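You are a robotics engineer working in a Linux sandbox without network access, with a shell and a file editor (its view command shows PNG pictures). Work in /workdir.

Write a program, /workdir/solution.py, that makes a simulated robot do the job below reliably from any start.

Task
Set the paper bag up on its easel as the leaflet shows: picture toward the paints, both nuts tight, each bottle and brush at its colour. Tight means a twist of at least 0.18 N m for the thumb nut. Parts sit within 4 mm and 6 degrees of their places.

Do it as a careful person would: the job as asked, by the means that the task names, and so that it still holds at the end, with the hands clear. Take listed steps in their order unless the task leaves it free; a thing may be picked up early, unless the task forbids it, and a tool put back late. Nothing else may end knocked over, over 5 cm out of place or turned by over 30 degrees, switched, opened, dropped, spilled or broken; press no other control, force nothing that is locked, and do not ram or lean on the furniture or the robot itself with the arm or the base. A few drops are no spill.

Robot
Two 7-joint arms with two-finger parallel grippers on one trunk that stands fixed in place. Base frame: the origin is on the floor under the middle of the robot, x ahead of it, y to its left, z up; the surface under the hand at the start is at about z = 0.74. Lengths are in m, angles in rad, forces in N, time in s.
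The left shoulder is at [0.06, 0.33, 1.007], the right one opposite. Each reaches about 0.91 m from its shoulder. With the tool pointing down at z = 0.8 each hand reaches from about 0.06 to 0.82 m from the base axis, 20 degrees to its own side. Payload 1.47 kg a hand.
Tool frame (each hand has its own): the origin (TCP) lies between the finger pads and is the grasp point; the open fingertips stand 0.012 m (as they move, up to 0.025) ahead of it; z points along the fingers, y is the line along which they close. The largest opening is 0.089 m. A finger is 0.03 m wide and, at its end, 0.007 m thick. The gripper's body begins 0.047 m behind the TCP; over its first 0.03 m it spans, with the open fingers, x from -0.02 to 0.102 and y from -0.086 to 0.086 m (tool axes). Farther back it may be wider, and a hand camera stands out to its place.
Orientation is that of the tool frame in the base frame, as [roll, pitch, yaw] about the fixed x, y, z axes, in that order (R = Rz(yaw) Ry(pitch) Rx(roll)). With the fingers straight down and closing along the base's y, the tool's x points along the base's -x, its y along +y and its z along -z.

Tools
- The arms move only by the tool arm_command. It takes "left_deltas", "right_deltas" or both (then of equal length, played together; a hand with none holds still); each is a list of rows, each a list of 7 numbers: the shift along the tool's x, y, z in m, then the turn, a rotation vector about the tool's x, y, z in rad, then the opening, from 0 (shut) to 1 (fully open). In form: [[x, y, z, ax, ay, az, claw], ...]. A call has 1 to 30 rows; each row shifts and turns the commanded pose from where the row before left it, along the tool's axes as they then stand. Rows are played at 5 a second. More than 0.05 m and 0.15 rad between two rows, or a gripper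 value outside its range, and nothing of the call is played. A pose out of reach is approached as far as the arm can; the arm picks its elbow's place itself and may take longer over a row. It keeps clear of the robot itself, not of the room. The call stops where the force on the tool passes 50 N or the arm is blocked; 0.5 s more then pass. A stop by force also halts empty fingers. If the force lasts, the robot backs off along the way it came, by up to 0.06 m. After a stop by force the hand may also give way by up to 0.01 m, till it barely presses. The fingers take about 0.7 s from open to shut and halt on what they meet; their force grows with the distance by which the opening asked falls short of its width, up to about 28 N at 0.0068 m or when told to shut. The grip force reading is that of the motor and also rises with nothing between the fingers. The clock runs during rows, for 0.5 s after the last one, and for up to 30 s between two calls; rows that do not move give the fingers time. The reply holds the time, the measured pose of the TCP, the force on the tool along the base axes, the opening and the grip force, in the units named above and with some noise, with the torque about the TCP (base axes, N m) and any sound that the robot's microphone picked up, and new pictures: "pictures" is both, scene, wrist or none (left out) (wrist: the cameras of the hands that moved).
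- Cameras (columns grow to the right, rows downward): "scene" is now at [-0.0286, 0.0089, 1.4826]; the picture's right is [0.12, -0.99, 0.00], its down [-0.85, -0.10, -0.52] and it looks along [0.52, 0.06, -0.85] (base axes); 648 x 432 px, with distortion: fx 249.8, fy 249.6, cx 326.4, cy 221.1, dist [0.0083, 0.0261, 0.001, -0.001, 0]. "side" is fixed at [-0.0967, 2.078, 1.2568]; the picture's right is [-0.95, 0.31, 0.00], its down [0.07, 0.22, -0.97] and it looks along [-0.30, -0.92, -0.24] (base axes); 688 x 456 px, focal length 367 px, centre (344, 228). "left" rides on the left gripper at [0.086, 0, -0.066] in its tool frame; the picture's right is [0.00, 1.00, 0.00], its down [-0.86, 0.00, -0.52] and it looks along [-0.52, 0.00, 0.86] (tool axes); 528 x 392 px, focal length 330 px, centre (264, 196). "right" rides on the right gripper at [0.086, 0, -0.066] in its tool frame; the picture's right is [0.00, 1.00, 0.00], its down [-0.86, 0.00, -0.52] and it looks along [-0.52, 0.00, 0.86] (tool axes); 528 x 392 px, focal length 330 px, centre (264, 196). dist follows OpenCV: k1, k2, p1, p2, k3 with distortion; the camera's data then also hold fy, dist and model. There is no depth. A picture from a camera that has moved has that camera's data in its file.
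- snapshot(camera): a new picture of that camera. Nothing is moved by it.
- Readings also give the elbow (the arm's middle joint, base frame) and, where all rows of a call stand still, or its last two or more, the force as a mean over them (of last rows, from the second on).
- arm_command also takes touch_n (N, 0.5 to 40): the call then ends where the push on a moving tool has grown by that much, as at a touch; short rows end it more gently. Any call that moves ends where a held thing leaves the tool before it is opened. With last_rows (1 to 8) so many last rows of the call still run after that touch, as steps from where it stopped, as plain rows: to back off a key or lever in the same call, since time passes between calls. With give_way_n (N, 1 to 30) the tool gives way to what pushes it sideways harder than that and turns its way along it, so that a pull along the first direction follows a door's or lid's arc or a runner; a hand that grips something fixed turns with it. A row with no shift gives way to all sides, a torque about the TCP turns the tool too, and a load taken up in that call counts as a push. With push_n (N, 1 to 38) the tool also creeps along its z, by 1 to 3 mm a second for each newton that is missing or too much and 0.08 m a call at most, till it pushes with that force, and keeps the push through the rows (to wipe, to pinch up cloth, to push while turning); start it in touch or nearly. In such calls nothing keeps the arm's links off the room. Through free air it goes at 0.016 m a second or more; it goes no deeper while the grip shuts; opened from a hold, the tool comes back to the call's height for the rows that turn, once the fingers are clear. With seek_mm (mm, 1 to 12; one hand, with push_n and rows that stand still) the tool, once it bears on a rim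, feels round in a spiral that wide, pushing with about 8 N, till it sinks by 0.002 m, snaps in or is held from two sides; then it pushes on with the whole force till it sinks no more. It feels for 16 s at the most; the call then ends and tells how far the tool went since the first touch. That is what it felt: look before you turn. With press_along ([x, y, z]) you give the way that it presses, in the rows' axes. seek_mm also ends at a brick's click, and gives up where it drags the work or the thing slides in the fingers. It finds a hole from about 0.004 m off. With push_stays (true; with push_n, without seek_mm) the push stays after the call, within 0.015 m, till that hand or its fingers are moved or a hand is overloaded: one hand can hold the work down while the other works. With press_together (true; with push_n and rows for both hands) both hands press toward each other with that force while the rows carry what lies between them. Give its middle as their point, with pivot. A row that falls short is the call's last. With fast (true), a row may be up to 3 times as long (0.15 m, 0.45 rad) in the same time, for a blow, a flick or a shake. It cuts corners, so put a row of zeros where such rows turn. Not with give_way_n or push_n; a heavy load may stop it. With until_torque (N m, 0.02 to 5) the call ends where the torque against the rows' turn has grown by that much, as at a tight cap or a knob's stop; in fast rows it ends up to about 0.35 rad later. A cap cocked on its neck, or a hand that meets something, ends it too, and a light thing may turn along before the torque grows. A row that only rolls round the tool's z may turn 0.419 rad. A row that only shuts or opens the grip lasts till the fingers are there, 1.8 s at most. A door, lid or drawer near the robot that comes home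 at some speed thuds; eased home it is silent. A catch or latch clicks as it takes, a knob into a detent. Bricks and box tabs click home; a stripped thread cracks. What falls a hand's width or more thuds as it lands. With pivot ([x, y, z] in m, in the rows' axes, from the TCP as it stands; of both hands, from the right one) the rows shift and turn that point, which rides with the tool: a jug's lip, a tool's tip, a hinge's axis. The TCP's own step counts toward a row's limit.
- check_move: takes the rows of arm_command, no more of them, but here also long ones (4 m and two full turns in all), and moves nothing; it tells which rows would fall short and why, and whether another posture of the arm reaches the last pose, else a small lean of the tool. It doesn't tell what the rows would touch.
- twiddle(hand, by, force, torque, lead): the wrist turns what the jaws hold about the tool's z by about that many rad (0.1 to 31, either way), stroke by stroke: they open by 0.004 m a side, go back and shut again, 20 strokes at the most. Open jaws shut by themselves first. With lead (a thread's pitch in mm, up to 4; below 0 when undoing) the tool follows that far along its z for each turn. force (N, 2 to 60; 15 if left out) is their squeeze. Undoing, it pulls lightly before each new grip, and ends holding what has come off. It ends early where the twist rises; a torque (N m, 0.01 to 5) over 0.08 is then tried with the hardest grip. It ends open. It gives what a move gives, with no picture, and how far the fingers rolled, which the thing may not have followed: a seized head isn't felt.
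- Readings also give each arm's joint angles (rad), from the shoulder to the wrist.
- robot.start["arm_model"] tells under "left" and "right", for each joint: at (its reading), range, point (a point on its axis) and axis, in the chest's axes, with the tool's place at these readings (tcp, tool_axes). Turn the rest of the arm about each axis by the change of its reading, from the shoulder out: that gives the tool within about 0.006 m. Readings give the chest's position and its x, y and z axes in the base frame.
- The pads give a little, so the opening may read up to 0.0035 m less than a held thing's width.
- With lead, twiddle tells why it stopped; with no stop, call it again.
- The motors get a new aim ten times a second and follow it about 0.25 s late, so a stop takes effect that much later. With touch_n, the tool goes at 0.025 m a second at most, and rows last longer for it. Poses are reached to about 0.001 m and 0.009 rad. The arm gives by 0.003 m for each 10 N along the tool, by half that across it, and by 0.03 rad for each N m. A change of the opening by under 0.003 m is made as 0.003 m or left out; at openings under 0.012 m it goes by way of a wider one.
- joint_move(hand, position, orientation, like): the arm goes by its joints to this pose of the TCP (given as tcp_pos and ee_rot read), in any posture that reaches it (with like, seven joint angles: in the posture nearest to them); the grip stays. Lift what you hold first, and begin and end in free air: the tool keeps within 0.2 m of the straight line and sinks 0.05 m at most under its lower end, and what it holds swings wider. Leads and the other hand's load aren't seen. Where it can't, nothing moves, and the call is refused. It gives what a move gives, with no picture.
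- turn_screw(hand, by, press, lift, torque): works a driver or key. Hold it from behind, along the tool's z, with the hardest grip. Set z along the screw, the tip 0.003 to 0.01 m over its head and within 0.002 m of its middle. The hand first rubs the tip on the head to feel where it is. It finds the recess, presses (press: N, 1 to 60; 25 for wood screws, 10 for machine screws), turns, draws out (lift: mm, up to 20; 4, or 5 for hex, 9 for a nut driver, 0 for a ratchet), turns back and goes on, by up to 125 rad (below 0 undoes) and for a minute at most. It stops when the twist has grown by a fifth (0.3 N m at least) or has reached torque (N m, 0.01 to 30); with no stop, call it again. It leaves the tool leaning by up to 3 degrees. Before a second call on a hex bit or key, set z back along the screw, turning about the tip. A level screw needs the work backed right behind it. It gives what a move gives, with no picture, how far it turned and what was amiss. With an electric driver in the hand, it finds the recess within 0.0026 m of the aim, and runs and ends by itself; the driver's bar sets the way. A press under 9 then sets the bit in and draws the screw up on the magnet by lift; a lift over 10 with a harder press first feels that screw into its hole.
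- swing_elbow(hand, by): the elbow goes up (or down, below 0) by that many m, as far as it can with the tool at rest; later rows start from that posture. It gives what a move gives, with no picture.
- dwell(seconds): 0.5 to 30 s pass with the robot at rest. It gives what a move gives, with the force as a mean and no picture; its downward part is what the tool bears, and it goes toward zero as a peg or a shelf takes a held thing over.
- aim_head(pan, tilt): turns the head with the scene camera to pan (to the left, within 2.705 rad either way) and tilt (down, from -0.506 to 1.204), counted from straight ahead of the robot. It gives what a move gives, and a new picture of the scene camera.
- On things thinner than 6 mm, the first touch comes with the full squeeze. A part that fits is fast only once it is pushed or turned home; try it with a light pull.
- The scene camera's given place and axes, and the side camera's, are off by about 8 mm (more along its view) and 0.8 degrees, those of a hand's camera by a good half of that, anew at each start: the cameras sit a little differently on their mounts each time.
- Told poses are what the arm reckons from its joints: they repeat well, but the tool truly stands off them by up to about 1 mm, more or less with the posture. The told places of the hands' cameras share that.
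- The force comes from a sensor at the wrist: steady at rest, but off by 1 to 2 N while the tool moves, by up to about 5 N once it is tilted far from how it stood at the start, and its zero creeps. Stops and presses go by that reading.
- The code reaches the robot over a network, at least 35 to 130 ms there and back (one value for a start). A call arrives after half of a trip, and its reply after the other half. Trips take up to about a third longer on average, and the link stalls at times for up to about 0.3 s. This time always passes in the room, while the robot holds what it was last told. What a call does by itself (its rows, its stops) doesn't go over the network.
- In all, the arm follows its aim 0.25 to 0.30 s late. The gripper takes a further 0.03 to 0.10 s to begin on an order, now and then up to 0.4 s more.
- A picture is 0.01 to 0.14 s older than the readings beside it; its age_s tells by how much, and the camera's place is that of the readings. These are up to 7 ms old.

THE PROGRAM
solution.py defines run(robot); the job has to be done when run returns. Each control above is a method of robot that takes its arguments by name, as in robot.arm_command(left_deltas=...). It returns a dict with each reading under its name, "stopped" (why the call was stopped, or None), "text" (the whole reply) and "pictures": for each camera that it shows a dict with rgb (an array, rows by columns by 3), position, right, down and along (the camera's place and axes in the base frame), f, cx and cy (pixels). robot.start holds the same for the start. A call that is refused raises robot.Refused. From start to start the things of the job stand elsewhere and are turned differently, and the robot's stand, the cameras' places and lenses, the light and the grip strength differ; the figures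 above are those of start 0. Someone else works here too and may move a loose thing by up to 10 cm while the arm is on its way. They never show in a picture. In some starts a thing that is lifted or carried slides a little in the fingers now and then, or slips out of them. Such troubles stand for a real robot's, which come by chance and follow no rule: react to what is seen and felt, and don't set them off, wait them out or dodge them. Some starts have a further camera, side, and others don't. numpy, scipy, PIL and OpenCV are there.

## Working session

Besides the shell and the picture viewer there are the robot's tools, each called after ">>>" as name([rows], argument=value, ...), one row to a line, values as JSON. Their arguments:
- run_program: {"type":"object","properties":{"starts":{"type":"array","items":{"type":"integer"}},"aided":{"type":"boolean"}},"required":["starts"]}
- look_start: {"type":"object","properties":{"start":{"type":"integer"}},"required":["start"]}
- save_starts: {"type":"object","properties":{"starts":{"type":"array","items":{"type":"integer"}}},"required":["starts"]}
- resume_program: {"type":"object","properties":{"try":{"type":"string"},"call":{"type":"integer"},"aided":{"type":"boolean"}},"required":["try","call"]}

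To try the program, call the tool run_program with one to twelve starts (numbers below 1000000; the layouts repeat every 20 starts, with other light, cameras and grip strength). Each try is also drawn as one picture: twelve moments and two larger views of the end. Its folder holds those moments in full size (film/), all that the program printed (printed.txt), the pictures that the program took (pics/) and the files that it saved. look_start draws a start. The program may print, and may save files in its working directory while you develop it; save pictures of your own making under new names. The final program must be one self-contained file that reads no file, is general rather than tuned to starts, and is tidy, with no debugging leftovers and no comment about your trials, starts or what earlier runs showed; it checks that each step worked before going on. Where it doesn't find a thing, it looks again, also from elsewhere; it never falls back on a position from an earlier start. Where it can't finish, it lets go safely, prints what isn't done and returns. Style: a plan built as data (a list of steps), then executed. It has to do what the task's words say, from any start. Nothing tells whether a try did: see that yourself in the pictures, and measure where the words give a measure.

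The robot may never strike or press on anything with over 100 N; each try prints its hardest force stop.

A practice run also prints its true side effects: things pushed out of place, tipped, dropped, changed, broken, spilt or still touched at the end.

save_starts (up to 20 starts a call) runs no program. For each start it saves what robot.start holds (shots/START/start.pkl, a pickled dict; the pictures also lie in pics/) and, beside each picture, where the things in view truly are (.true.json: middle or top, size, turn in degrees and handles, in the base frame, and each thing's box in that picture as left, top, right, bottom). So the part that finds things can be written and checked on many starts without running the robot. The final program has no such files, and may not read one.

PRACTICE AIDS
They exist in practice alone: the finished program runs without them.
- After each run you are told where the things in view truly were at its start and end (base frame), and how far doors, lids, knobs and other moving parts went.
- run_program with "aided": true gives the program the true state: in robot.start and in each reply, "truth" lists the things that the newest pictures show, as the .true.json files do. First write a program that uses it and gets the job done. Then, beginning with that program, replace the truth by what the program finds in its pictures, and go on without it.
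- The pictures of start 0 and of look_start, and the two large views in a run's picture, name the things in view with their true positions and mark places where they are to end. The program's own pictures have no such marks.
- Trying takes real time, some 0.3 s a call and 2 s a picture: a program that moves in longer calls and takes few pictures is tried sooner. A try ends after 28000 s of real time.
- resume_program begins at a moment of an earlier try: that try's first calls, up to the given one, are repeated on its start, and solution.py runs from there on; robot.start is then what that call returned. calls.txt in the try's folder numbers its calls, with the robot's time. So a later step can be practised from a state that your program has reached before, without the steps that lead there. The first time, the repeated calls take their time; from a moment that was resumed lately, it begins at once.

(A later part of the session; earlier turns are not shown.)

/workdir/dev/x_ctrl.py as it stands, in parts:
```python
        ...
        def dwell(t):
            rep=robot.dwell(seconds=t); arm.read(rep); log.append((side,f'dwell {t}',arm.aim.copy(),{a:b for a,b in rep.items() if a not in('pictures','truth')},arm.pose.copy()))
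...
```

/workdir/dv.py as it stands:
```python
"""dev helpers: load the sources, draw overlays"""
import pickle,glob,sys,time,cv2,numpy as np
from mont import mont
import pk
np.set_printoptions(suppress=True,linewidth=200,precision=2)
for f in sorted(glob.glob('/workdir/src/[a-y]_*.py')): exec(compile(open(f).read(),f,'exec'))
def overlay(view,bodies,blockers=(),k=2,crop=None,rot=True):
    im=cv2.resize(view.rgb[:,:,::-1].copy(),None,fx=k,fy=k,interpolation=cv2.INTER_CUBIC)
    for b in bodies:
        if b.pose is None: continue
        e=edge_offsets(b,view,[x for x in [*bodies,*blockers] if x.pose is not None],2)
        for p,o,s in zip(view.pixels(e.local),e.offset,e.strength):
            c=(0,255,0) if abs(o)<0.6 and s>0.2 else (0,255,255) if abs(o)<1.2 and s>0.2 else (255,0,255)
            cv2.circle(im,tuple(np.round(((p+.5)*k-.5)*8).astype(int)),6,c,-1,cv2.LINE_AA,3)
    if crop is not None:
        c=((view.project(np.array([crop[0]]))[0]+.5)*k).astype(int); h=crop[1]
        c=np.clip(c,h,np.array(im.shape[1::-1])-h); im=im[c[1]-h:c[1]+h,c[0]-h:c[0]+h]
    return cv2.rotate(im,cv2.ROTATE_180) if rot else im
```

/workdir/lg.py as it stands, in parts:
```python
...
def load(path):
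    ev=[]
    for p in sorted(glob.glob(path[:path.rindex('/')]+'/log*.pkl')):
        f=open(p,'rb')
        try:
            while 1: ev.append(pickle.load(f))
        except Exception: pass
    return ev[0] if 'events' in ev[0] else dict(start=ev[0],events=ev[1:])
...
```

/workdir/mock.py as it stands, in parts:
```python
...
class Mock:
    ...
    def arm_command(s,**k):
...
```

```bash
cd /workdir; grep -E 'pick |slipped|search ->|stop:|lower_into|TEXT' runs/023_start215/dbg.txt | awk -F'[][ ]+' '$2>200 && $2<640' | grep -v 'torque grew' | cut -c1-200 | head -40; cat > t62.py <<'EOF'
"""torque at the last stroke of each nut; biggest force"""
from lg import *
for run in sys.argv[1:]:
    ev=load(glob.glob(f'/workdir/runs/{run}/log*.pkl')[0])['events']; calls=[e for e in ev if e[0]=='call']; out=[]; fmax=0
    for a,e in zip(calls,calls[1:]):
        k,rep=e[3],e[4]; side='left' if 'left_deltas' in k else 'right'
        if side+'_wrist_force' in rep: fmax=max(fmax,norm(rep[side+'_wrist_force']))
        if k.get('until_torque',0)>0.2 and rep['stopped']: out.append(f"{rep[side+'_ft_torque'][2]:.2f} (from {a[4][side+'_ft_torque'][2]:.2f})")
    print(run,out,'max F',round(fmax,1))
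EOF
python -W ignore t62.py $(ls runs | grep ^023)
```

```text
[ 208.6 #126]  pick -> opening 4.9 cpu 0.7
[ 208.6 #126]  lower_into bag left tilt 65 cam [-0.   0.4 -0.9] slack 74 roll 73 bend 61 final True at [34.95 -0.65 30.    0.    0.    0.21]
[ 209.7 #128]      stop: stopped in row 1 (left hand): the held thing left the tool; the commanded pose is now the measured one [-0.5  0.2 -0.9] [-0.12 -0.02  0.04]
[ 209.7 #128]   !! lower_into the bag slipped out of the fingers
[ 221.9 #136]   search -> bag [33, 34] not found cpu 11.2
[ 240.8 #142]   search -> bag [33, 34, 35, 36] [ 71.  279.5   3.9  -0.2  -1.3  -0.1]  cpu 2.0
[ 240.8 #142]  pick bag left tilt 65 cam [ 0.   0.4 -0.9] slack 72 roll 61 bend 76 at [ -0.   1. 203.]
[ 254.6 #150]      stop: stopped in row 5 (left hand): the held thing left the tool; the commanded pose is now the measured one [-0.2 -0.1 -0.4] [-0.03 -0.01  0.01]
[ 254.6 #150]   !! pick the bag slipped out of the fingers
[ 268.4 #159]   search -> bag [38, 39] [ 72.  280.1   3.6   0.1  -3.   -0.3]  cpu 1.0
[ 268.4 #159]  pick bag right tilt 40 cam [-0.   0.8  0.6] slack 19 roll -80 bend 56 at [  0. -21. 154.]
[ 290.4 #171]  pick -> opening 4.9 cpu 0.6
[ 290.4 #171]  lower_into bag right tilt 40 cam [-0.   0.8  0.6] slack 95 roll -104 bend 68 final True at [35.28 -0.68 30.    0.    0.    0.43]
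[ 330.7 #194]  pick bar right tilt 10 cam [-0.1  1.   0.2] slack 125 roll -57 bend 39 at [0. 0. 5.]
[ 349.2 #205]  pick -> opening 28.1 cpu 0.6
[ 349.2 #205]  lower_into bar right tilt 10 cam [-0.   1.   0.2] slack 56 roll -76 bend 74 final True at [  35.02   -0.13  201.     -0.01    0.01 -179.73]
[ 376.9 #225]   pick left nut right tilt 10 cam [0.  1.  0.2] slack 277 roll -112 bend 34 at [0. 1. 4.]
[ 395.1 #235]       stop: stopped in row 7 (right hand): the held thing left the tool; the commanded pose is now the measured one [-0.2  0.   0.3] [-0.03 -0.03 -0.01]
[ 395.1 #235]    !! pick the left nut slipped out of the fingers
[ 395.1 #235]   !! tighten the left nut slipped out of the fingers
[ 406.1 #243]    search -> left nut [57, 58] [-128.3 -252.7    0.     0.     0.    -0.1]  cpu 2.2
[ 413.8 #249]    search -> left nut [57, 58, 59, 60] [-128.7 -252.6    0.     0.     0.    -0.1]  cpu 5.1
[ 413.8 #249]   pick left nut right tilt 10 cam [0.  1.  0.2] slack 277 roll -112 bend 34 at [0. 1. 4.]
[ 430.0 #257]   pick -> opening 25.8 cpu 0.4
[ 430.0 #257]   lower_into left nut right tilt 10 cam [0.9 0.5 0.2] slack 58 roll -4 bend 66 final True at [ 34.59  73.52 217.     0.     0.01 -60.  ]
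[ 434.8 #259]       stop: stopped in row 19 (right hand): the held thing left the tool; the commanded pose is now the measured one [-0.3  0.   0.3] [-0.04 -0.04 -0.03]
[ 434.8 #259]       TEXT heard: thud
[ 434.8 #259]    !! lower_into the left nut slipped out of the fingers
[ 434.8 #259]   !! tighten the left nut slipped out of the fingers
[ 444.4 #267]    search -> left nut [62, 63] [-122.4  -42.5   14.3 -151.4   96.4    1.3]  cpu 3.3
[ 454.9 #273]    search -> left nut [62, 63, 64, 65] [-122.5  -42.4   14.1  -67.   166.8    0.2]  cpu 5.0
[ 454.9 #273]   pick left nut right tilt 10 cam [ 0.7 -0.7 -0.2] slack 223 roll 54 bend 41 at [ 0. -0. 10.]
[ 483.6 #281]   pick -> opening 27.4 cpu 0.5
[ 483.6 #281]   lower_into left nut right tilt 70 cam [ 0.3 -0.2  0.9] slack 253 roll 158 bend 69 final False at [-136.23    3.31   19.95   26.1    97.45  -21.9 ]
[ 512.6 #302]    search -> left nut [69, 70] [-138.4    2.6   13.8   22.7   87.7  -22.7]  cpu 2.7
[ 523.2 #308]    search -> left nut [69, 70, 71, 72] [-138.6    2.5   13.8   22.4   87.9  -22.4]  cpu 4.9
[ 523.2 #308]   pick left nut right tilt 10 cam [-0.9  0.5  0.2] slack 199 roll -136 bend 46 at [ 7.  0. 15.]
[ 539.0 #316]   pick -> opening 25.8 cpu 0.4
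[ 539.0 #316]   lower_into left nut right tilt 80 cam [-0.1  0.1 -1. ] slack 131 roll -54 bend 73 final True at [ 34.47  74.08 217.     0.     0.01 -30.  ]
023_start208 ['0.12 (from -0.04)', '0.02 (from 0.02)'] max F 3.4
023_start209 ['0.04 (from 0.03)', '-0.18 (from -0.08)'] max F 2.4
023_start210 ['-0.01 (from 0.00)', '-0.10 (from 0.01)'] max F 2.6
023_start211 ['-0.03 (from -0.02)', '-0.15 (from 0.02)'] max F 2.6
023_start212 ['0.01 (from 0.00)', '-0.04 (from 0.01)'] max F 2.1
023_start213 ['0.05 (from 0.02)', '-0.22 (from -0.01)'] max F 2.8
023_start214 ['-0.01 (from -0.03)', '0.00 (from 0.00)'] max F 2.4
023_start215 ['-0.02 (from -0.03)', '-0.10 (from -0.02)'] max F 8.8
023_start216 ['-0.03 (from -0.02)', '0.09 (from 0.08)'] max F 2.7
023_start217 ['-0.02 (from 0.00)', '-0.10 (from 0.01)'] max F 2.8
```

View /workdir/runs/023_start215/film.png

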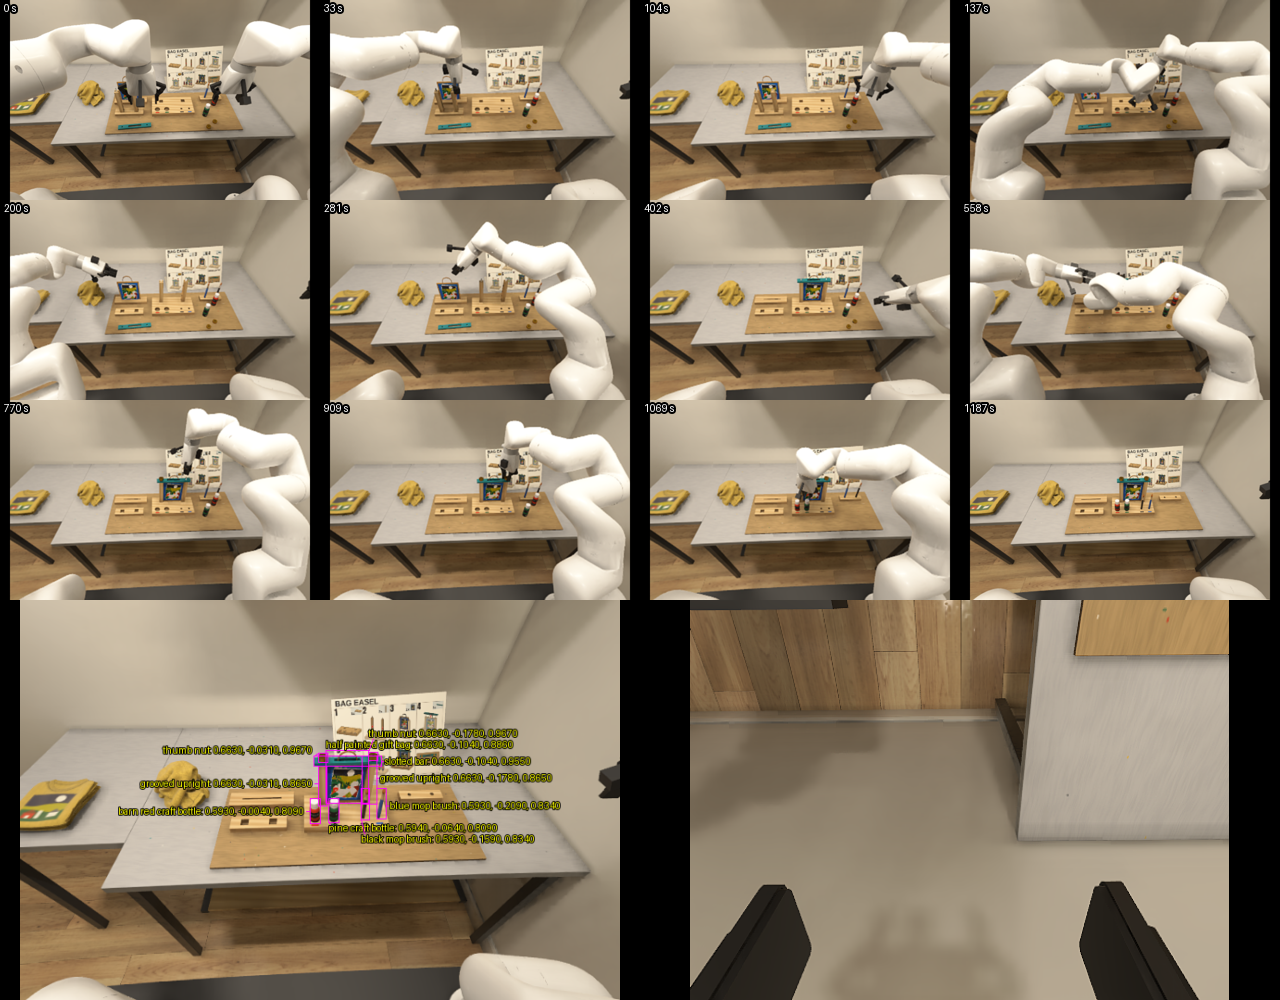

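```bash
cd /workdir && cat > t63.py <<'EOF'
from lg import *
for run in sys.argv[1:]:
    ev=load(glob.glob(f'/workdir/runs/{run}/log*.pkl')[0])['events']; calls=[e for e in ev if e[0]=='call']
    for a,e in zip(calls,calls[1:]):
        k,rep=e[3],e[4]; side='left' if 'left_deltas' in k else 'right'
        if 'until_torque' in k and (rep['stopped'] or k['until_torque']>.2):
            R=[Rotation.from_euler('xyz',x[4][side+'_ee_rot']) for x in (a,e)]
            print(run[-3:],e[1],side,k['until_torque'],(rep['stopped'] or '')[:130],'| turned',(R[1]*R[0].inv()).as_rotvec(True).round(1),rep[side+'_ft_torque'],rep[side+'_wrist_force'],rep[side+'_finger_force'])
EOF
python -W ignore t63.py 023_start208 023_start212 023_start214 023_start216; grep -h 'tighten\|stop:' runs/023_start214/dbg.txt | head -8 | cut -c1-220
```

```text
208 316 left 0.16 stopped in row 3 (left hand): the torque grew by the amount asked; the commanded pose is now the measured one | turned [ 0.2 -0.2 -4.4] [-0.04, -0.06, -0.21] [-0.6, 0.2, -0.1] 27.4
208 320 left 0.28 stopped in row 7 (left hand): the torque grew by the amount asked; the commanded pose is now the measured one | turned [ 0.  -0.  -8.6] [-0.02, -0.04, 0.12] [-0.1, -0.1, 0.3] 28.0
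208 416 right 0.16 stopped in row 8 (right hand): the torque grew by the amount asked; the commanded pose is now the measured one | turned [ -0.2   0.  -50.6] [-0.06, -0.11, -0.11] [-0.9, 0.4, -0.4] 28.0
208 420 right 0.28 stopped in row 3 (right hand): the torque grew by the amount asked; the commanded pose is now the measured one | turned [-0.  -0.1 -3.3] [-0.06, -0.09, 0.02] [-0.7, 1.1, 0.1] 27.8
212 274 left 0.16 stopped in row 2 (left hand): the torque grew by the amount asked; the commanded pose is now the measured one | turned [ 0.   0.1 -4.1] [0.03, 0.08, -0.05] [0.6, -0.4, 0.0] 27.7
212 278 left 0.28 stopped in row 4 (left hand): the torque grew by the amount asked; the commanded pose is now the measured one | turned [ 0.1 -0.1 -2.8] [0.02, 0.05, 0.01] [0.4, -0.2, 0.0] 28.2
212 366 right 0.16 stopped in row 23 (right hand): the torque grew by the amount asked; the commanded pose is now the measured one | turned [   0.1    0.1 -167.7] [0.08, -0.09, -0.12] [-0.2, -0.5, 0.0] 27.8
212 370 right 0.28 stopped in row 7 (right hand): the torque grew by the amount asked; the commanded pose is now the measured one | turned [-0.1  0.1 -8.4] [0.09, -0.09, -0.04] [-0.5, -0.4, -0.2] 27.3
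214 292 left 0.16 stopped in row 4 (left hand): the torque grew by the amount asked; the commanded pose is now the measured one | turned [  0.1   0.1 -14.5] [-0.02, -0.12, -0.21] [-0.3, 0.8, -0.3] 27.8
214 296 left 0.28 stopped in row 12 (left hand): the torque grew by the amount asked; the commanded pose is now the measured one | turned [  0.2   0.  -16.6] [0.01, -0.1, -0.01] [-0.5, 0.0, 0.2] 27.1
214 386 right 0.16 stopped in row 22 (right hand): the torque grew by the amount asked; the commanded pose is now the measured one | turned [  -0.4   -0.3 -159.3] [-0.04, 0.02, -0.09] [-0.7, 0.9, -0.8] 27.5
214 390 right 0.28 stopped in row 29 (right hand): the torque grew by the amount asked; the commanded pose is now the measured one | turned [ -0.2  -0.  -41.1] [-0.02, -0.04, 0.0] [-0.5, 0.2, -0.7] 28.1
216 283 left 0.16 stopped in row 4 (left hand): the torque grew by the amount asked; the commanded pose is now the measured one | turned [ -0.1  -0.  -19.3] [0.09, 0.0, -0.15] [-0.3, 0.2, 0.6] 25.4
216 287 left 0.28 stopped in row 16 (left hand): the torque grew by the amount asked; the commanded pose is now the measured one | turned [ -0.4   0.3 -21.5] [0.13, 0.0, -0.03] [0.1, -1.1, 0.3] 26.2
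216 336 right 0.16 stopped in row 12 (right hand): the torque grew by the amount asked; the commanded pose is now the measured one | turned [  0.    0.5 -85.8] [0.09, -0.03, -0.06] [0.1, -0.7, 0.4] 25.7
216 340 right 0.28  | turned [  0.1   0.2 -44.7] [0.12, 0.01, 0.01] [-0.1, -1.0, 0.0] 26.8
216 348 right 0.16 stopped in row 12 (right hand): the torque grew by the amount asked; the commanded pose is now the measured one | turned [ -0.1   0.3 -85.2] [0.02, -0.03, -0.1] [0.0, 0.3, 0.1] 25.8
216 352 right 0.28  | turned [  0.1   0.2 -44.9] [0.08, 0.03, 0.02] [0.0, -0.7, 0.2] 25.8
216 360 right 0.16 stopped in row 20 (right hand): the torque grew by the amount asked; the commanded pose is now the measured one | turned [  -0.2    0.2 -145. ] [0.04, 0.01, -0.09] [0.2, 0.0, 0.0] 26.0
216 364 right 0.28  | turned [ -0.2   0.1 -44.5] [0.06, 0.03, 0.02] [0.1, -0.7, -0.2] 25.7
216 368 right 0.16 stopped in row 21 (right hand): the torque grew by the amount asked; the commanded pose is now the measured one | turned [  -0.2    0.5 -148.4] [0.01, -0.03, -0.08] [-0.2, 0.3, 0.0] 25.9
216 372 right 0.28  | turned [  0.   0. -45.] [0.06, 0.13, 0.03] [0.4, -0.8, 2.5] 25.7
216 380 right 0.16 stopped in row 23 (right hand): the torque grew by the amount asked; the commanded pose is now the measured one | turned [  -0.3    0.5 -155.7] [0.03, 0.04, -0.03] [0.3, 0.5, -0.2] 25.5
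216 384 right 0.28  | turned [  0.2   0.1 -44.8] [0.14, 0.04, 0.03] [0.1, -1.0, -0.1] 25.7
216 404 right 0.16 stopped in row 12 (right hand): the torque grew by the amount asked; the commanded pose is now the measured one | turned [ -0.2   0.2 -84.8] [0.04, 0.0, -0.05] [-0.2, -1.5, 0.2] 25.6
216 408 right 0.28 stopped in row 12 (right hand): the torque grew by the amount asked; the commanded pose is now the measured one | turned [  0.   -0.2 -16.4] [0.12, 0.08, 0.09] [0.5, -1.0, 0.1] 26.1
[ 312.4 #195]  tighten left nut
[ 522.2 #292]      stop: stopped in row 4 (left hand): the torque grew by the amount asked; the commanded pose is now the measured one [-0.3  0.8 -0.3] [-0.02 -0.12 -0.21]
[ 529.1 #296]      stop: stopped in row 12 (left hand): the torque grew by the amount asked; the commanded pose is now the measured one [-0.5  0.   0.2] [ 0.01 -0.1  -0.01]
[ 531.7 #299]  tighten right nut
[ 730.9 #386]      stop: stopped in row 22 (right hand): the torque grew by the amount asked; the commanded pose is now the measured one [-0.7  0.9 -0.8] [-0.04  0.02 -0.09]
[ 745.3 #390]      stop: stopped in row 29 (right hand): the torque grew by the amount asked; the commanded pose is now the measured one [-0.5  0.2 -0.7] [-0.02 -0.04  0.  ]
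[ 943.6 #526]  tighten left nut
[ 943.6 #526]  tighten right nut
```

```bash
cd /workdir && cat > dev/twist_test.py <<'EOF'
import numpy as np
from scipy.spatial.transform import Rotation as R
def run(robot):
    s = robot.start
    side = 'left' if s['left_finger_force'] > 10 else 'right'
    def nut(r):
        c = [t for t in r.get('truth') or [] if 'nut' in t['name']]
        return min(c, key=lambda t: np.linalg.norm(np.array(t['centre']) - r[side + '_tcp_pos']))['yaw'] if c else None
    r0 = R.from_euler('xyz', s[side + '_ee_rot'])
    axis = r0.inv().apply([0, 0, -1])
    for k in range(16):
        r = robot.arm_command(**{side + '_deltas': [[0, 0, 0, *(axis * np.radians(0.7 * (k > 0))), 0]] + [[0] * 7] * 3}, pictures='wrist')
        print(k, 'hand', (R.from_euler('xyz', r[side + '_ee_rot']) * r0.inv()).as_rotvec(True)[2].round(1), 'nut', nut(r), 'torque', r[side + '_ft_torque'][2], r['stopped'] or '')
        if abs(r[side + '_ft_torque'][2]) > 0.55: break
    r = robot.arm_command(**{side + '_deltas': [[0, 0, 0, 0, 0, 0, 0.45]] * 5})
    print('open', r[side + '_ft_torque'][2])
EOF
cp dev/twist_test.py solution.py; sed -n '294,298p' runs/023_start214/calls.txt | cut -c1-160
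```

```text
294 524.8 s arm_command
295 525.8 s arm_command
296 529.1 s arm_command
297 530.1 s arm_command
298 531.7 s arm_command
```

>>> resume_program(try="023_start214", call=390, aided=true)

```text
start 214: the program ran to its end; ended at 770 s after 17 calls; force stops 0; side effects: none; picture: runs/024_start214/film.png
truly, at the start (base frame, m): grooved upright middle [0.443, 0.321, 0.859], turned -90.0 degrees; grooved upright middle [0.443, 0.231, 0.859], turned -90.0 degrees; half painted gift bag middle [0.55, 0.276, 0.86], turned -90.0 degrees; slotted bar middle [0.354, 0.154, 0.754], turned -98.0 degrees; barn red craft bottle middle [0.422, -0.357, 0.799], turned 19.0 degrees; pine craft bottle middle [0.367, -0.17, 0.799], turned -53.0 degrees; black mop brush middle [0.548, -0.319, 0.828], turned -90.0 degrees; blue mop brush middle [0.548, -0.239, 0.828], turned -90.0 degrees; thumb nut middle [0.348, -0.224, 0.756], turned -90.0 degrees; thumb nut middle [0.333, -0.362, 0.756], turned -175.0 degrees; easel base middle [0.478, -0.004, 0.764], turned -90.0 degrees; easel work board middle [0.458, -0.004, 0.755], turned -90.0 degrees
truly, at the end (base frame, m): grooved upright middle [0.513, 0.069, 0.865], turned -91.0 degrees; grooved upright middle [0.513, -0.077, 0.865], turned -92.0 degrees; half painted gift bag middle [0.513, -0.003, 0.886], turned -90.0 degrees; slotted bar middle [0.515, -0.004, 0.955], turned -90.0 degrees; barn red craft bottle middle [0.422, -0.357, 0.799], turned 19.0 degrees; pine craft bottle middle [0.367, -0.17, 0.799], turned -53.0 degrees; black mop brush middle [0.548, -0.319, 0.828], turned -90.0 degrees; blue mop brush middle [0.548, -0.239, 0.828], turned -90.0 degrees; thumb nut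 middle [0.513, 0.069, 0.967], turned -68.0 degrees; thumb nut middle [0.514, -0.077, 0.967], turned -148.0 degrees; easel base middle [0.478, -0.004, 0.764], turned -90.0 degrees; easel work board middle [0.458, -0.004, 0.755], turned -90.0 degrees; bag easel leaflet middle [0.771, -0.115, 0.873], turned -84.0 degrees
0 hand 0.0 nut -139.0 torque 0.0 
1 hand -0.3 nut -139.0 torque 0.11 
2 hand -1.1 nut -140.0 torque 0.12 
3 hand -1.6 nut -140.0 torque 0.11 
4 hand -2.5 nut -141.0 torque 0.12 
5 hand -2.9 nut -141.0 torque 0.11 
6 hand -3.7 nut -142.0 torque 0.12 
7 hand -4.6 nut -143.0 torque 0.12 
8 hand -5.0 nut -144.0 torque 0.13 
9 hand -5.8 nut -144.0 torque 0.15 
10 hand -6.6 nut -145.0 torque 0.14 
11 hand -7.4 nut -146.0 torque 0.17 
12 hand -7.7 nut -146.0 torque 0.14 
13 hand -8.5 nut -147.0 torque 0.11 
14 hand -9.3 nut -147.0 torque 0.14 
15 hand -10.0 nut -148.0 torque 0.14 
open 0.0
```

>>> resume_program(try="023_start216", call=408, aided=true)

```text
start 216: the program ran to its end; ended at 799 s after 17 calls; force stops 0; side effects: none; picture: runs/025_start216/film.png
truly, at the start (base frame, m): grooved upright middle [0.493, 0.321, 0.859], turned -90.0 degrees; grooved upright middle [0.493, 0.231, 0.859], turned -90.0 degrees; half painted gift bag middle [0.6, 0.276, 0.86], turned -90.0 degrees; slotted bar middle [0.403, 0.276, 0.754], turned -90.0 degrees; barn red craft bottle middle [0.484, -0.267, 0.799], turned 159.0 degrees; pine craft bottle middle [0.475, -0.197, 0.799], turned 61.0 degrees; black mop brush middle [0.598, -0.319, 0.828], turned -90.0 degrees; blue mop brush middle [0.598, -0.239, 0.828], turned -90.0 degrees; thumb nut middle [0.421, -0.203, 0.756], turned -143.0 degrees; thumb nut middle [0.336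, -0.361, 0.752], turned -105.0 degrees; easel base middle [0.528, -0.004, 0.764], turned -90.0 degrees; easel work board middle [0.508, -0.004, 0.755], turned -90.0 degrees
truly, at the end (base frame, m): grooved upright middle [0.564, 0.069, 0.865], turned -92.0 degrees; grooved upright middle [0.563, -0.077, 0.865], turned -92.0 degrees; half painted gift bag middle [0.563, -0.003, 0.886], turned -90.0 degrees; slotted bar middle [0.564, -0.004, 0.955], turned -90.0 degrees; barn red craft bottle middle [0.484, -0.267, 0.799], turned 159.0 degrees; pine craft bottle middle [0.475, -0.197, 0.799], turned 61.0 degrees; black mop brush middle [0.598, -0.319, 0.828], turned -90.0 degrees; blue mop brush middle [0.598, -0.239, 0.828], turned -90.0 degrees; thumb nut middle [0.564, 0.069, 0.967], turned -119.0 degrees; thumb nut middle [0.564, -0.077, 0.967], turned 20.0 degrees; easel base middle [0.528, -0.004, 0.764], turned -90.0 degrees; easel work board middle [0.508, -0.004, 0.755], turned -90.0 degrees; bag easel leaflet middle [0.787, -0.151, 0.873], turned -90.0 degrees
0 hand 0.0 nut 26.0 torque 0.09 
1 hand -0.2 nut 25.0 torque 0.24 
2 hand -1.0 nut 24.0 torque 0.29 
3 hand -1.7 nut 24.0 torque 0.25 
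4 hand -2.2 nut 24.0 torque 0.27 
5 hand -3.0 nut 23.0 torque 0.29 
6 hand -3.6 nut 23.0 torque 0.26 
7 hand -4.5 nut 22.0 torque 0.26 
8 hand -5.1 nut 22.0 torque 0.25 
9 hand -5.7 nut 22.0 torque 0.24 
10 hand -6.6 nut 21.0 torque 0.29 
11 hand -7.3 nut 21.0 torque 0.24 
12 hand -8.0 nut 21.0 torque 0.24 
13 hand -8.8 nut 20.0 torque 0.24 
14 hand -9.3 nut 20.0 torque 0.23 
15 hand -10.4 nut 20.0 torque 0.25 
open 0.0
```

```bash
cd /workdir && cat > dev/twist_test2.py <<'EOF'
import numpy as np
from scipy.spatial.transform import Rotation as R
def run(robot):
    s = robot.start
    side = 'left' if s['left_finger_force'] > 10 else 'right'
    def nut(r):
        c = [t for t in r.get('truth') or [] if 'nut' in t['name']]
        return min(c, key=lambda t: np.linalg.norm(np.array(t['centre']) - r[side + '_tcp_pos']))['yaw'] if c else None
    r0 = R.from_euler('xyz', s[side + '_ee_rot'])
    axis = r0.inv().apply([0, 0, -1]); print(axis.round(2), s[side + '_joint angles'][6])
    for k in range(14):
        r = robot.arm_command(**{side + '_deltas': [[0, 0, 0, *(axis * np.radians(4)), 0]] * 2 + [[0] * 7] * 2}, pictures='wrist')
        more = [robot.dwell(seconds=t)[side + '_ft_torque'][2] for t in (0.5, 0.5, 0.5, 2, 2, 2)]
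        print(k, 'hand', (R.from_euler('xyz', r[side + '_ee_rot']) * r0.inv()).as_rotvec(True)[2].round(1), 'nut', nut(r), 'torque', r[side + '_ft_torque'][2], more, r['stopped'] or '', [l for l in r['text'].split('\n') if 'heard' in l])
        if abs(r[side + '_ft_torque'][2]) > 0.42: break
    r = robot.arm_command(**{side + '_deltas': [[0, 0, 0, 0, 0, 0, 0.45]] * 5})
    print('open', [robot.dwell(seconds=t)[side + '_ft_torque'][2] for t in [0.5] * 8 + [2] * 8])
EOF
cp dev/twist_test2.py solution.py; cat > t64.py <<'EOF'
from lg import *
for run in sorted(glob.glob('runs/0[12][3789]_*')):
    if not glob.glob(run+'/log*.pkl'): continue
    ev=load(glob.glob(run+'/log*.pkl')[0])['events']; f=[e[4][('left' if 'left_deltas' in e[3] else 'right')+'_finger_force'] for e in ev if e[0]=='call' and 'until_torque' in e[3]]
    if f: print(run[-3:],round(np.mean(f),1),end='; ')
EOF
timeout 300 python -W ignore t64.py; grep -h 'choose_stroke' runs/02[03]*/dbg.txt runs/01[789]*/dbg.txt | awk '{for(i=1;i<=NF;i++){if($i=="tilt")t=$(i+1); if($i=="sweep")s=$(i+1)}; print t,s}' | sort | uniq -c
```

```text
140 27.9; 143 27.9; 147 27.9; 158 21.9; 159 27.9; 200 27.9; 201 27.9; 202 27.8; 203 25.8; 204 27.9; 205 26.9; 206 28.0; 208 27.9; 209 27.9; 210 22.9; 211 28.0; 212 27.9; 213 27.8; 214 27.9; 215 27.9; 216 25.9; 217 27.9;      41 0 180
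      3 10 120
      1 10 90
      1 26 90
```

>>> resume_program(try="023_start214", call=390, aided=true)

```text
start 214: the program ran to its end; ended at 813 s after 38 calls; force stops 0; side effects: none; picture: runs/026_start214/film.png
truly, at the start (base frame, m): grooved upright middle [0.443, 0.321, 0.859], turned -90.0 degrees; grooved upright middle [0.443, 0.231, 0.859], turned -90.0 degrees; half painted gift bag middle [0.55, 0.276, 0.86], turned -90.0 degrees; slotted bar middle [0.354, 0.154, 0.754], turned -98.0 degrees; barn red craft bottle middle [0.422, -0.357, 0.799], turned 19.0 degrees; pine craft bottle middle [0.367, -0.17, 0.799], turned -53.0 degrees; black mop brush middle [0.548, -0.319, 0.828], turned -90.0 degrees; blue mop brush middle [0.548, -0.239, 0.828], turned -90.0 degrees; thumb nut middle [0.348, -0.224, 0.756], turned -90.0 degrees; thumb nut middle [0.333, -0.362, 0.756], turned -175.0 degrees; easel base middle [0.478, -0.004, 0.764], turned -90.0 degrees; easel work board middle [0.458, -0.004, 0.755], turned -90.0 degrees
truly, at the end (base frame, m): grooved upright middle [0.513, 0.069, 0.865], turned -91.0 degrees; grooved upright middle [0.513, -0.077, 0.865], turned -92.0 degrees; half painted gift bag middle [0.513, -0.004, 0.886], turned -90.0 degrees; slotted bar middle [0.515, -0.004, 0.955], turned -90.0 degrees; barn red craft bottle middle [0.422, -0.357, 0.799], turned 19.0 degrees; pine craft bottle middle [0.367, -0.17, 0.799], turned -53.0 degrees; black mop brush middle [0.548, -0.319, 0.828], turned -90.0 degrees; blue mop brush middle [0.548, -0.239, 0.828], turned -90.0 degrees; thumb nut middle [0.514, 0.069, 0.967], turned -68.0 degrees; thumb nut middle [0.514, -0.077, 0.967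], turned -160.0 degrees; easel base middle [0.478, -0.004, 0.764], turned -90.0 degrees; easel work board middle [0.458, -0.004, 0.755], turned -90.0 degrees; bag easel leaflet middle [0.771, -0.115, 0.873], turned -84.0 degrees
[-0.  0.  1.] -1.333
0 hand -7.4 nut -146.0 torque 0.16 [0.1, 0.09, 0.06, 0.07, 0.07, 0.06]  []
1 hand -15.3 nut -153.0 torque 0.29 [0.18, 0.14, 0.12, 0.12, 0.11, 0.11]  []
2 hand -23.0 nut -160.0 torque 0.44 [0.27, 0.2, 0.16, 0.13, 0.12, 0.13]  []
open [-0.01, -0.01, -0.01, -0.01, -0.01, -0.01, -0.01, -0.01, -0.01, -0.01, -0.01, -0.01, -0.01, -0.01, -0.01, -0.01]
```

```bash
cd /workdir && cat > dev/twist_test3.py <<'EOF'
import numpy as np
from scipy.spatial.transform import Rotation as R
def run(robot):
    s = robot.start
    side = 'left' if s['left_finger_force'] > 10 else 'right'
    def nut(r):
        c = [t for t in r.get('truth') or [] if 'nut' in t['name']]
        t = min(c, key=lambda t: np.linalg.norm(np.array(t['centre']) - r[side + '_tcp_pos']))
        return t['yaw'], t['centre']
    r0 = R.from_euler('xyz', s[side + '_ee_rot'])
    axis = r0.inv().apply([0, 0, -1]); print(axis.round(2), s[side + '_joint angles'][6])
    for k in range(21):
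        r = robot.arm_command(**{side + '_deltas': [[0, 0, 0, *(axis * np.radians(2)), 0]] * 2}, pictures='wrist')
        print(k, 'hand', (R.from_euler('xyz', r[side + '_ee_rot']) * r0.inv()).as_rotvec(True)[2].round(1), 'nut', *nut(r), 'T', r[side + '_ft_torque'], 'F', r[side + '_wrist_force'], r['stopped'] or '', *[l for l in r['text'].split('\n') if 'heard' in l])
        if abs(r[side + '_ft_torque'][2]) > 0.6: break
    r = robot.arm_command(**{side + '_deltas': [[0, 0, 0, 0, 0, 0, 0.45]] * 5})
EOF
cp dev/twist_test3.py solution.py
```

```text
(no output)
```

>>> resume_program(try="023_start214", call=389, aided=true)

```text
start 214: the program ran to its end; ended at 759 s after 22 calls; force stops 0; side effects: none; picture: runs/027_start214/film.png
truly, at the start (base frame, m): grooved upright middle [0.443, 0.321, 0.859], turned -90.0 degrees; grooved upright middle [0.443, 0.231, 0.859], turned -90.0 degrees; half painted gift bag middle [0.55, 0.276, 0.86], turned -90.0 degrees; slotted bar middle [0.354, 0.154, 0.754], turned -98.0 degrees; barn red craft bottle middle [0.422, -0.357, 0.799], turned 19.0 degrees; pine craft bottle middle [0.367, -0.17, 0.799], turned -53.0 degrees; black mop brush middle [0.548, -0.319, 0.828], turned -90.0 degrees; blue mop brush middle [0.548, -0.239, 0.828], turned -90.0 degrees; thumb nut middle [0.348, -0.224, 0.756], turned -90.0 degrees; thumb nut middle [0.333, -0.362, 0.756], turned -175.0 degrees; easel base middle [0.478, -0.004, 0.764], turned -90.0 degrees; easel work board middle [0.458, -0.004, 0.755], turned -90.0 degrees
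truly, at the end (base frame, m): grooved upright middle [0.514, 0.069, 0.865], turned -91.0 degrees; grooved upright middle [0.514, -0.077, 0.865], turned -92.0 degrees; half painted gift bag middle [0.514, -0.004, 0.886], turned -90.0 degrees; slotted bar middle [0.515, -0.004, 0.955], turned -90.0 degrees; barn red craft bottle middle [0.422, -0.357, 0.799], turned 19.0 degrees; pine craft bottle middle [0.367, -0.17, 0.799], turned -53.0 degrees; black mop brush middle [0.548, -0.319, 0.828], turned -90.0 degrees; blue mop brush middle [0.548, -0.239, 0.828], turned -90.0 degrees; thumb nut middle [0.514, 0.069, 0.967], turned -69.0 degrees; thumb nut middle [0.514, -0.077, 0.967], turned -163.0 degrees; easel base middle [0.478, -0.004, 0.764], turned -90.0 degrees; easel work board middle [0.458, -0.004, 0.755], turned -90.0 degrees; bag easel leaflet middle [0.771, -0.115, 0.873], turned -84.0 degrees
[-0.  0.  1.] -2.042
0 hand -3.8 nut -124.0 [0.514, -0.076, 0.967] T [-0.05, 0.0, 0.11] F [-0.4, -0.1, 1.7] 
1 hand -7.8 nut -128.0 [0.514, -0.076, 0.967] T [-0.04, 0.0, 0.11] F [-0.5, 0.6, 1.9] 
2 hand -11.7 nut -132.0 [0.514, -0.076, 0.967] T [-0.04, -0.03, 0.12] F [-0.6, 0.4, 1.9] 
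3 hand -15.9 nut -133.0 [0.513, -0.076, 0.967] T [-0.04, -0.05, 0.15] F [-0.4, 0.5, 0.2] 
4 hand -19.9 nut -134.0 [0.513, -0.076, 0.967] T [-0.03, -0.01, 0.12] F [-0.3, 0.0, -0.6] 
5 hand -23.9 nut -134.0 [0.513, -0.076, 0.967] T [-0.06, 0.0, 0.08] F [-0.3, 0.2, -0.8] 
6 hand -28.1 nut -134.0 [0.513, -0.076, 0.967] T [-0.03, -0.03, 0.04] F [-0.4, 0.1, -0.8] 
7 hand -32.2 nut -134.0 [0.513, -0.076, 0.967] T [-0.02, -0.02, -0.06] F [-0.4, 0.0, -0.8] 
8 hand -35.7 nut -134.0 [0.513, -0.076, 0.967] T [-0.02, -0.03, 0.14] F [-0.4, 0.1, -0.6] 
9 hand -39.6 nut -137.0 [0.514, -0.076, 0.967] T [-0.04, 0.07, 0.17] F [-1.3, 0.2, -0.5] 
10 hand -43.8 nut -141.0 [0.514, -0.076, 0.967] T [-0.03, -0.02, 0.2] F [-0.4, 0.0, -0.8] 
11 hand -47.7 nut -145.0 [0.514, -0.076, 0.967] T [-0.05, -0.01, 0.28] F [-0.4, -0.2, -0.7] 
12 hand -51.7 nut -148.0 [0.514, -0.077, 0.967] T [-0.12, 0.01, 0.3] F [-0.6, 0.0, -0.6] 
13 hand -55.5 nut -152.0 [0.514, -0.076, 0.967] T [-0.11, 0.01, 0.38] F [-0.6, -1.8, -0.5] 
14 hand -59.3 nut -155.0 [0.514, -0.077, 0.967] T [-0.04, -0.02, 0.41] F [-0.5, -0.7, -0.8] 
15 hand -63.1 nut -159.0 [0.514, -0.077, 0.967] T [-0.03, 0.09, 0.45] F [-1.1, -0.5, -0.4] 
16 hand -67.2 nut -162.0 [0.514, -0.077, 0.967] T [-0.03, 0.0, 0.45] F [-0.3, -0.3, -0.7] 
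17 hand -71.3 nut -163.0 [0.514, -0.077, 0.967] T [-0.02, -0.03, 0.39] F [-0.2, 0.3, -0.7] 
18 hand -75.3 nut -163.0 [0.514, -0.077, 0.967] T [-0.04, 0.01, 0.36] F [-0.2, 0.3, -0.7] 
19 hand -79.3 nut -163.0 [0.514, -0.077, 0.967] T [-0.01, 0.01, 0.34] F [-0.3, 2.0, -0.7] 
20 hand -83.3 nut -163.0 [0.514, -0.077, 0.967] T [-0.02, 0.05, 0.27] F [-0.6, 0.1, -0.6]
```

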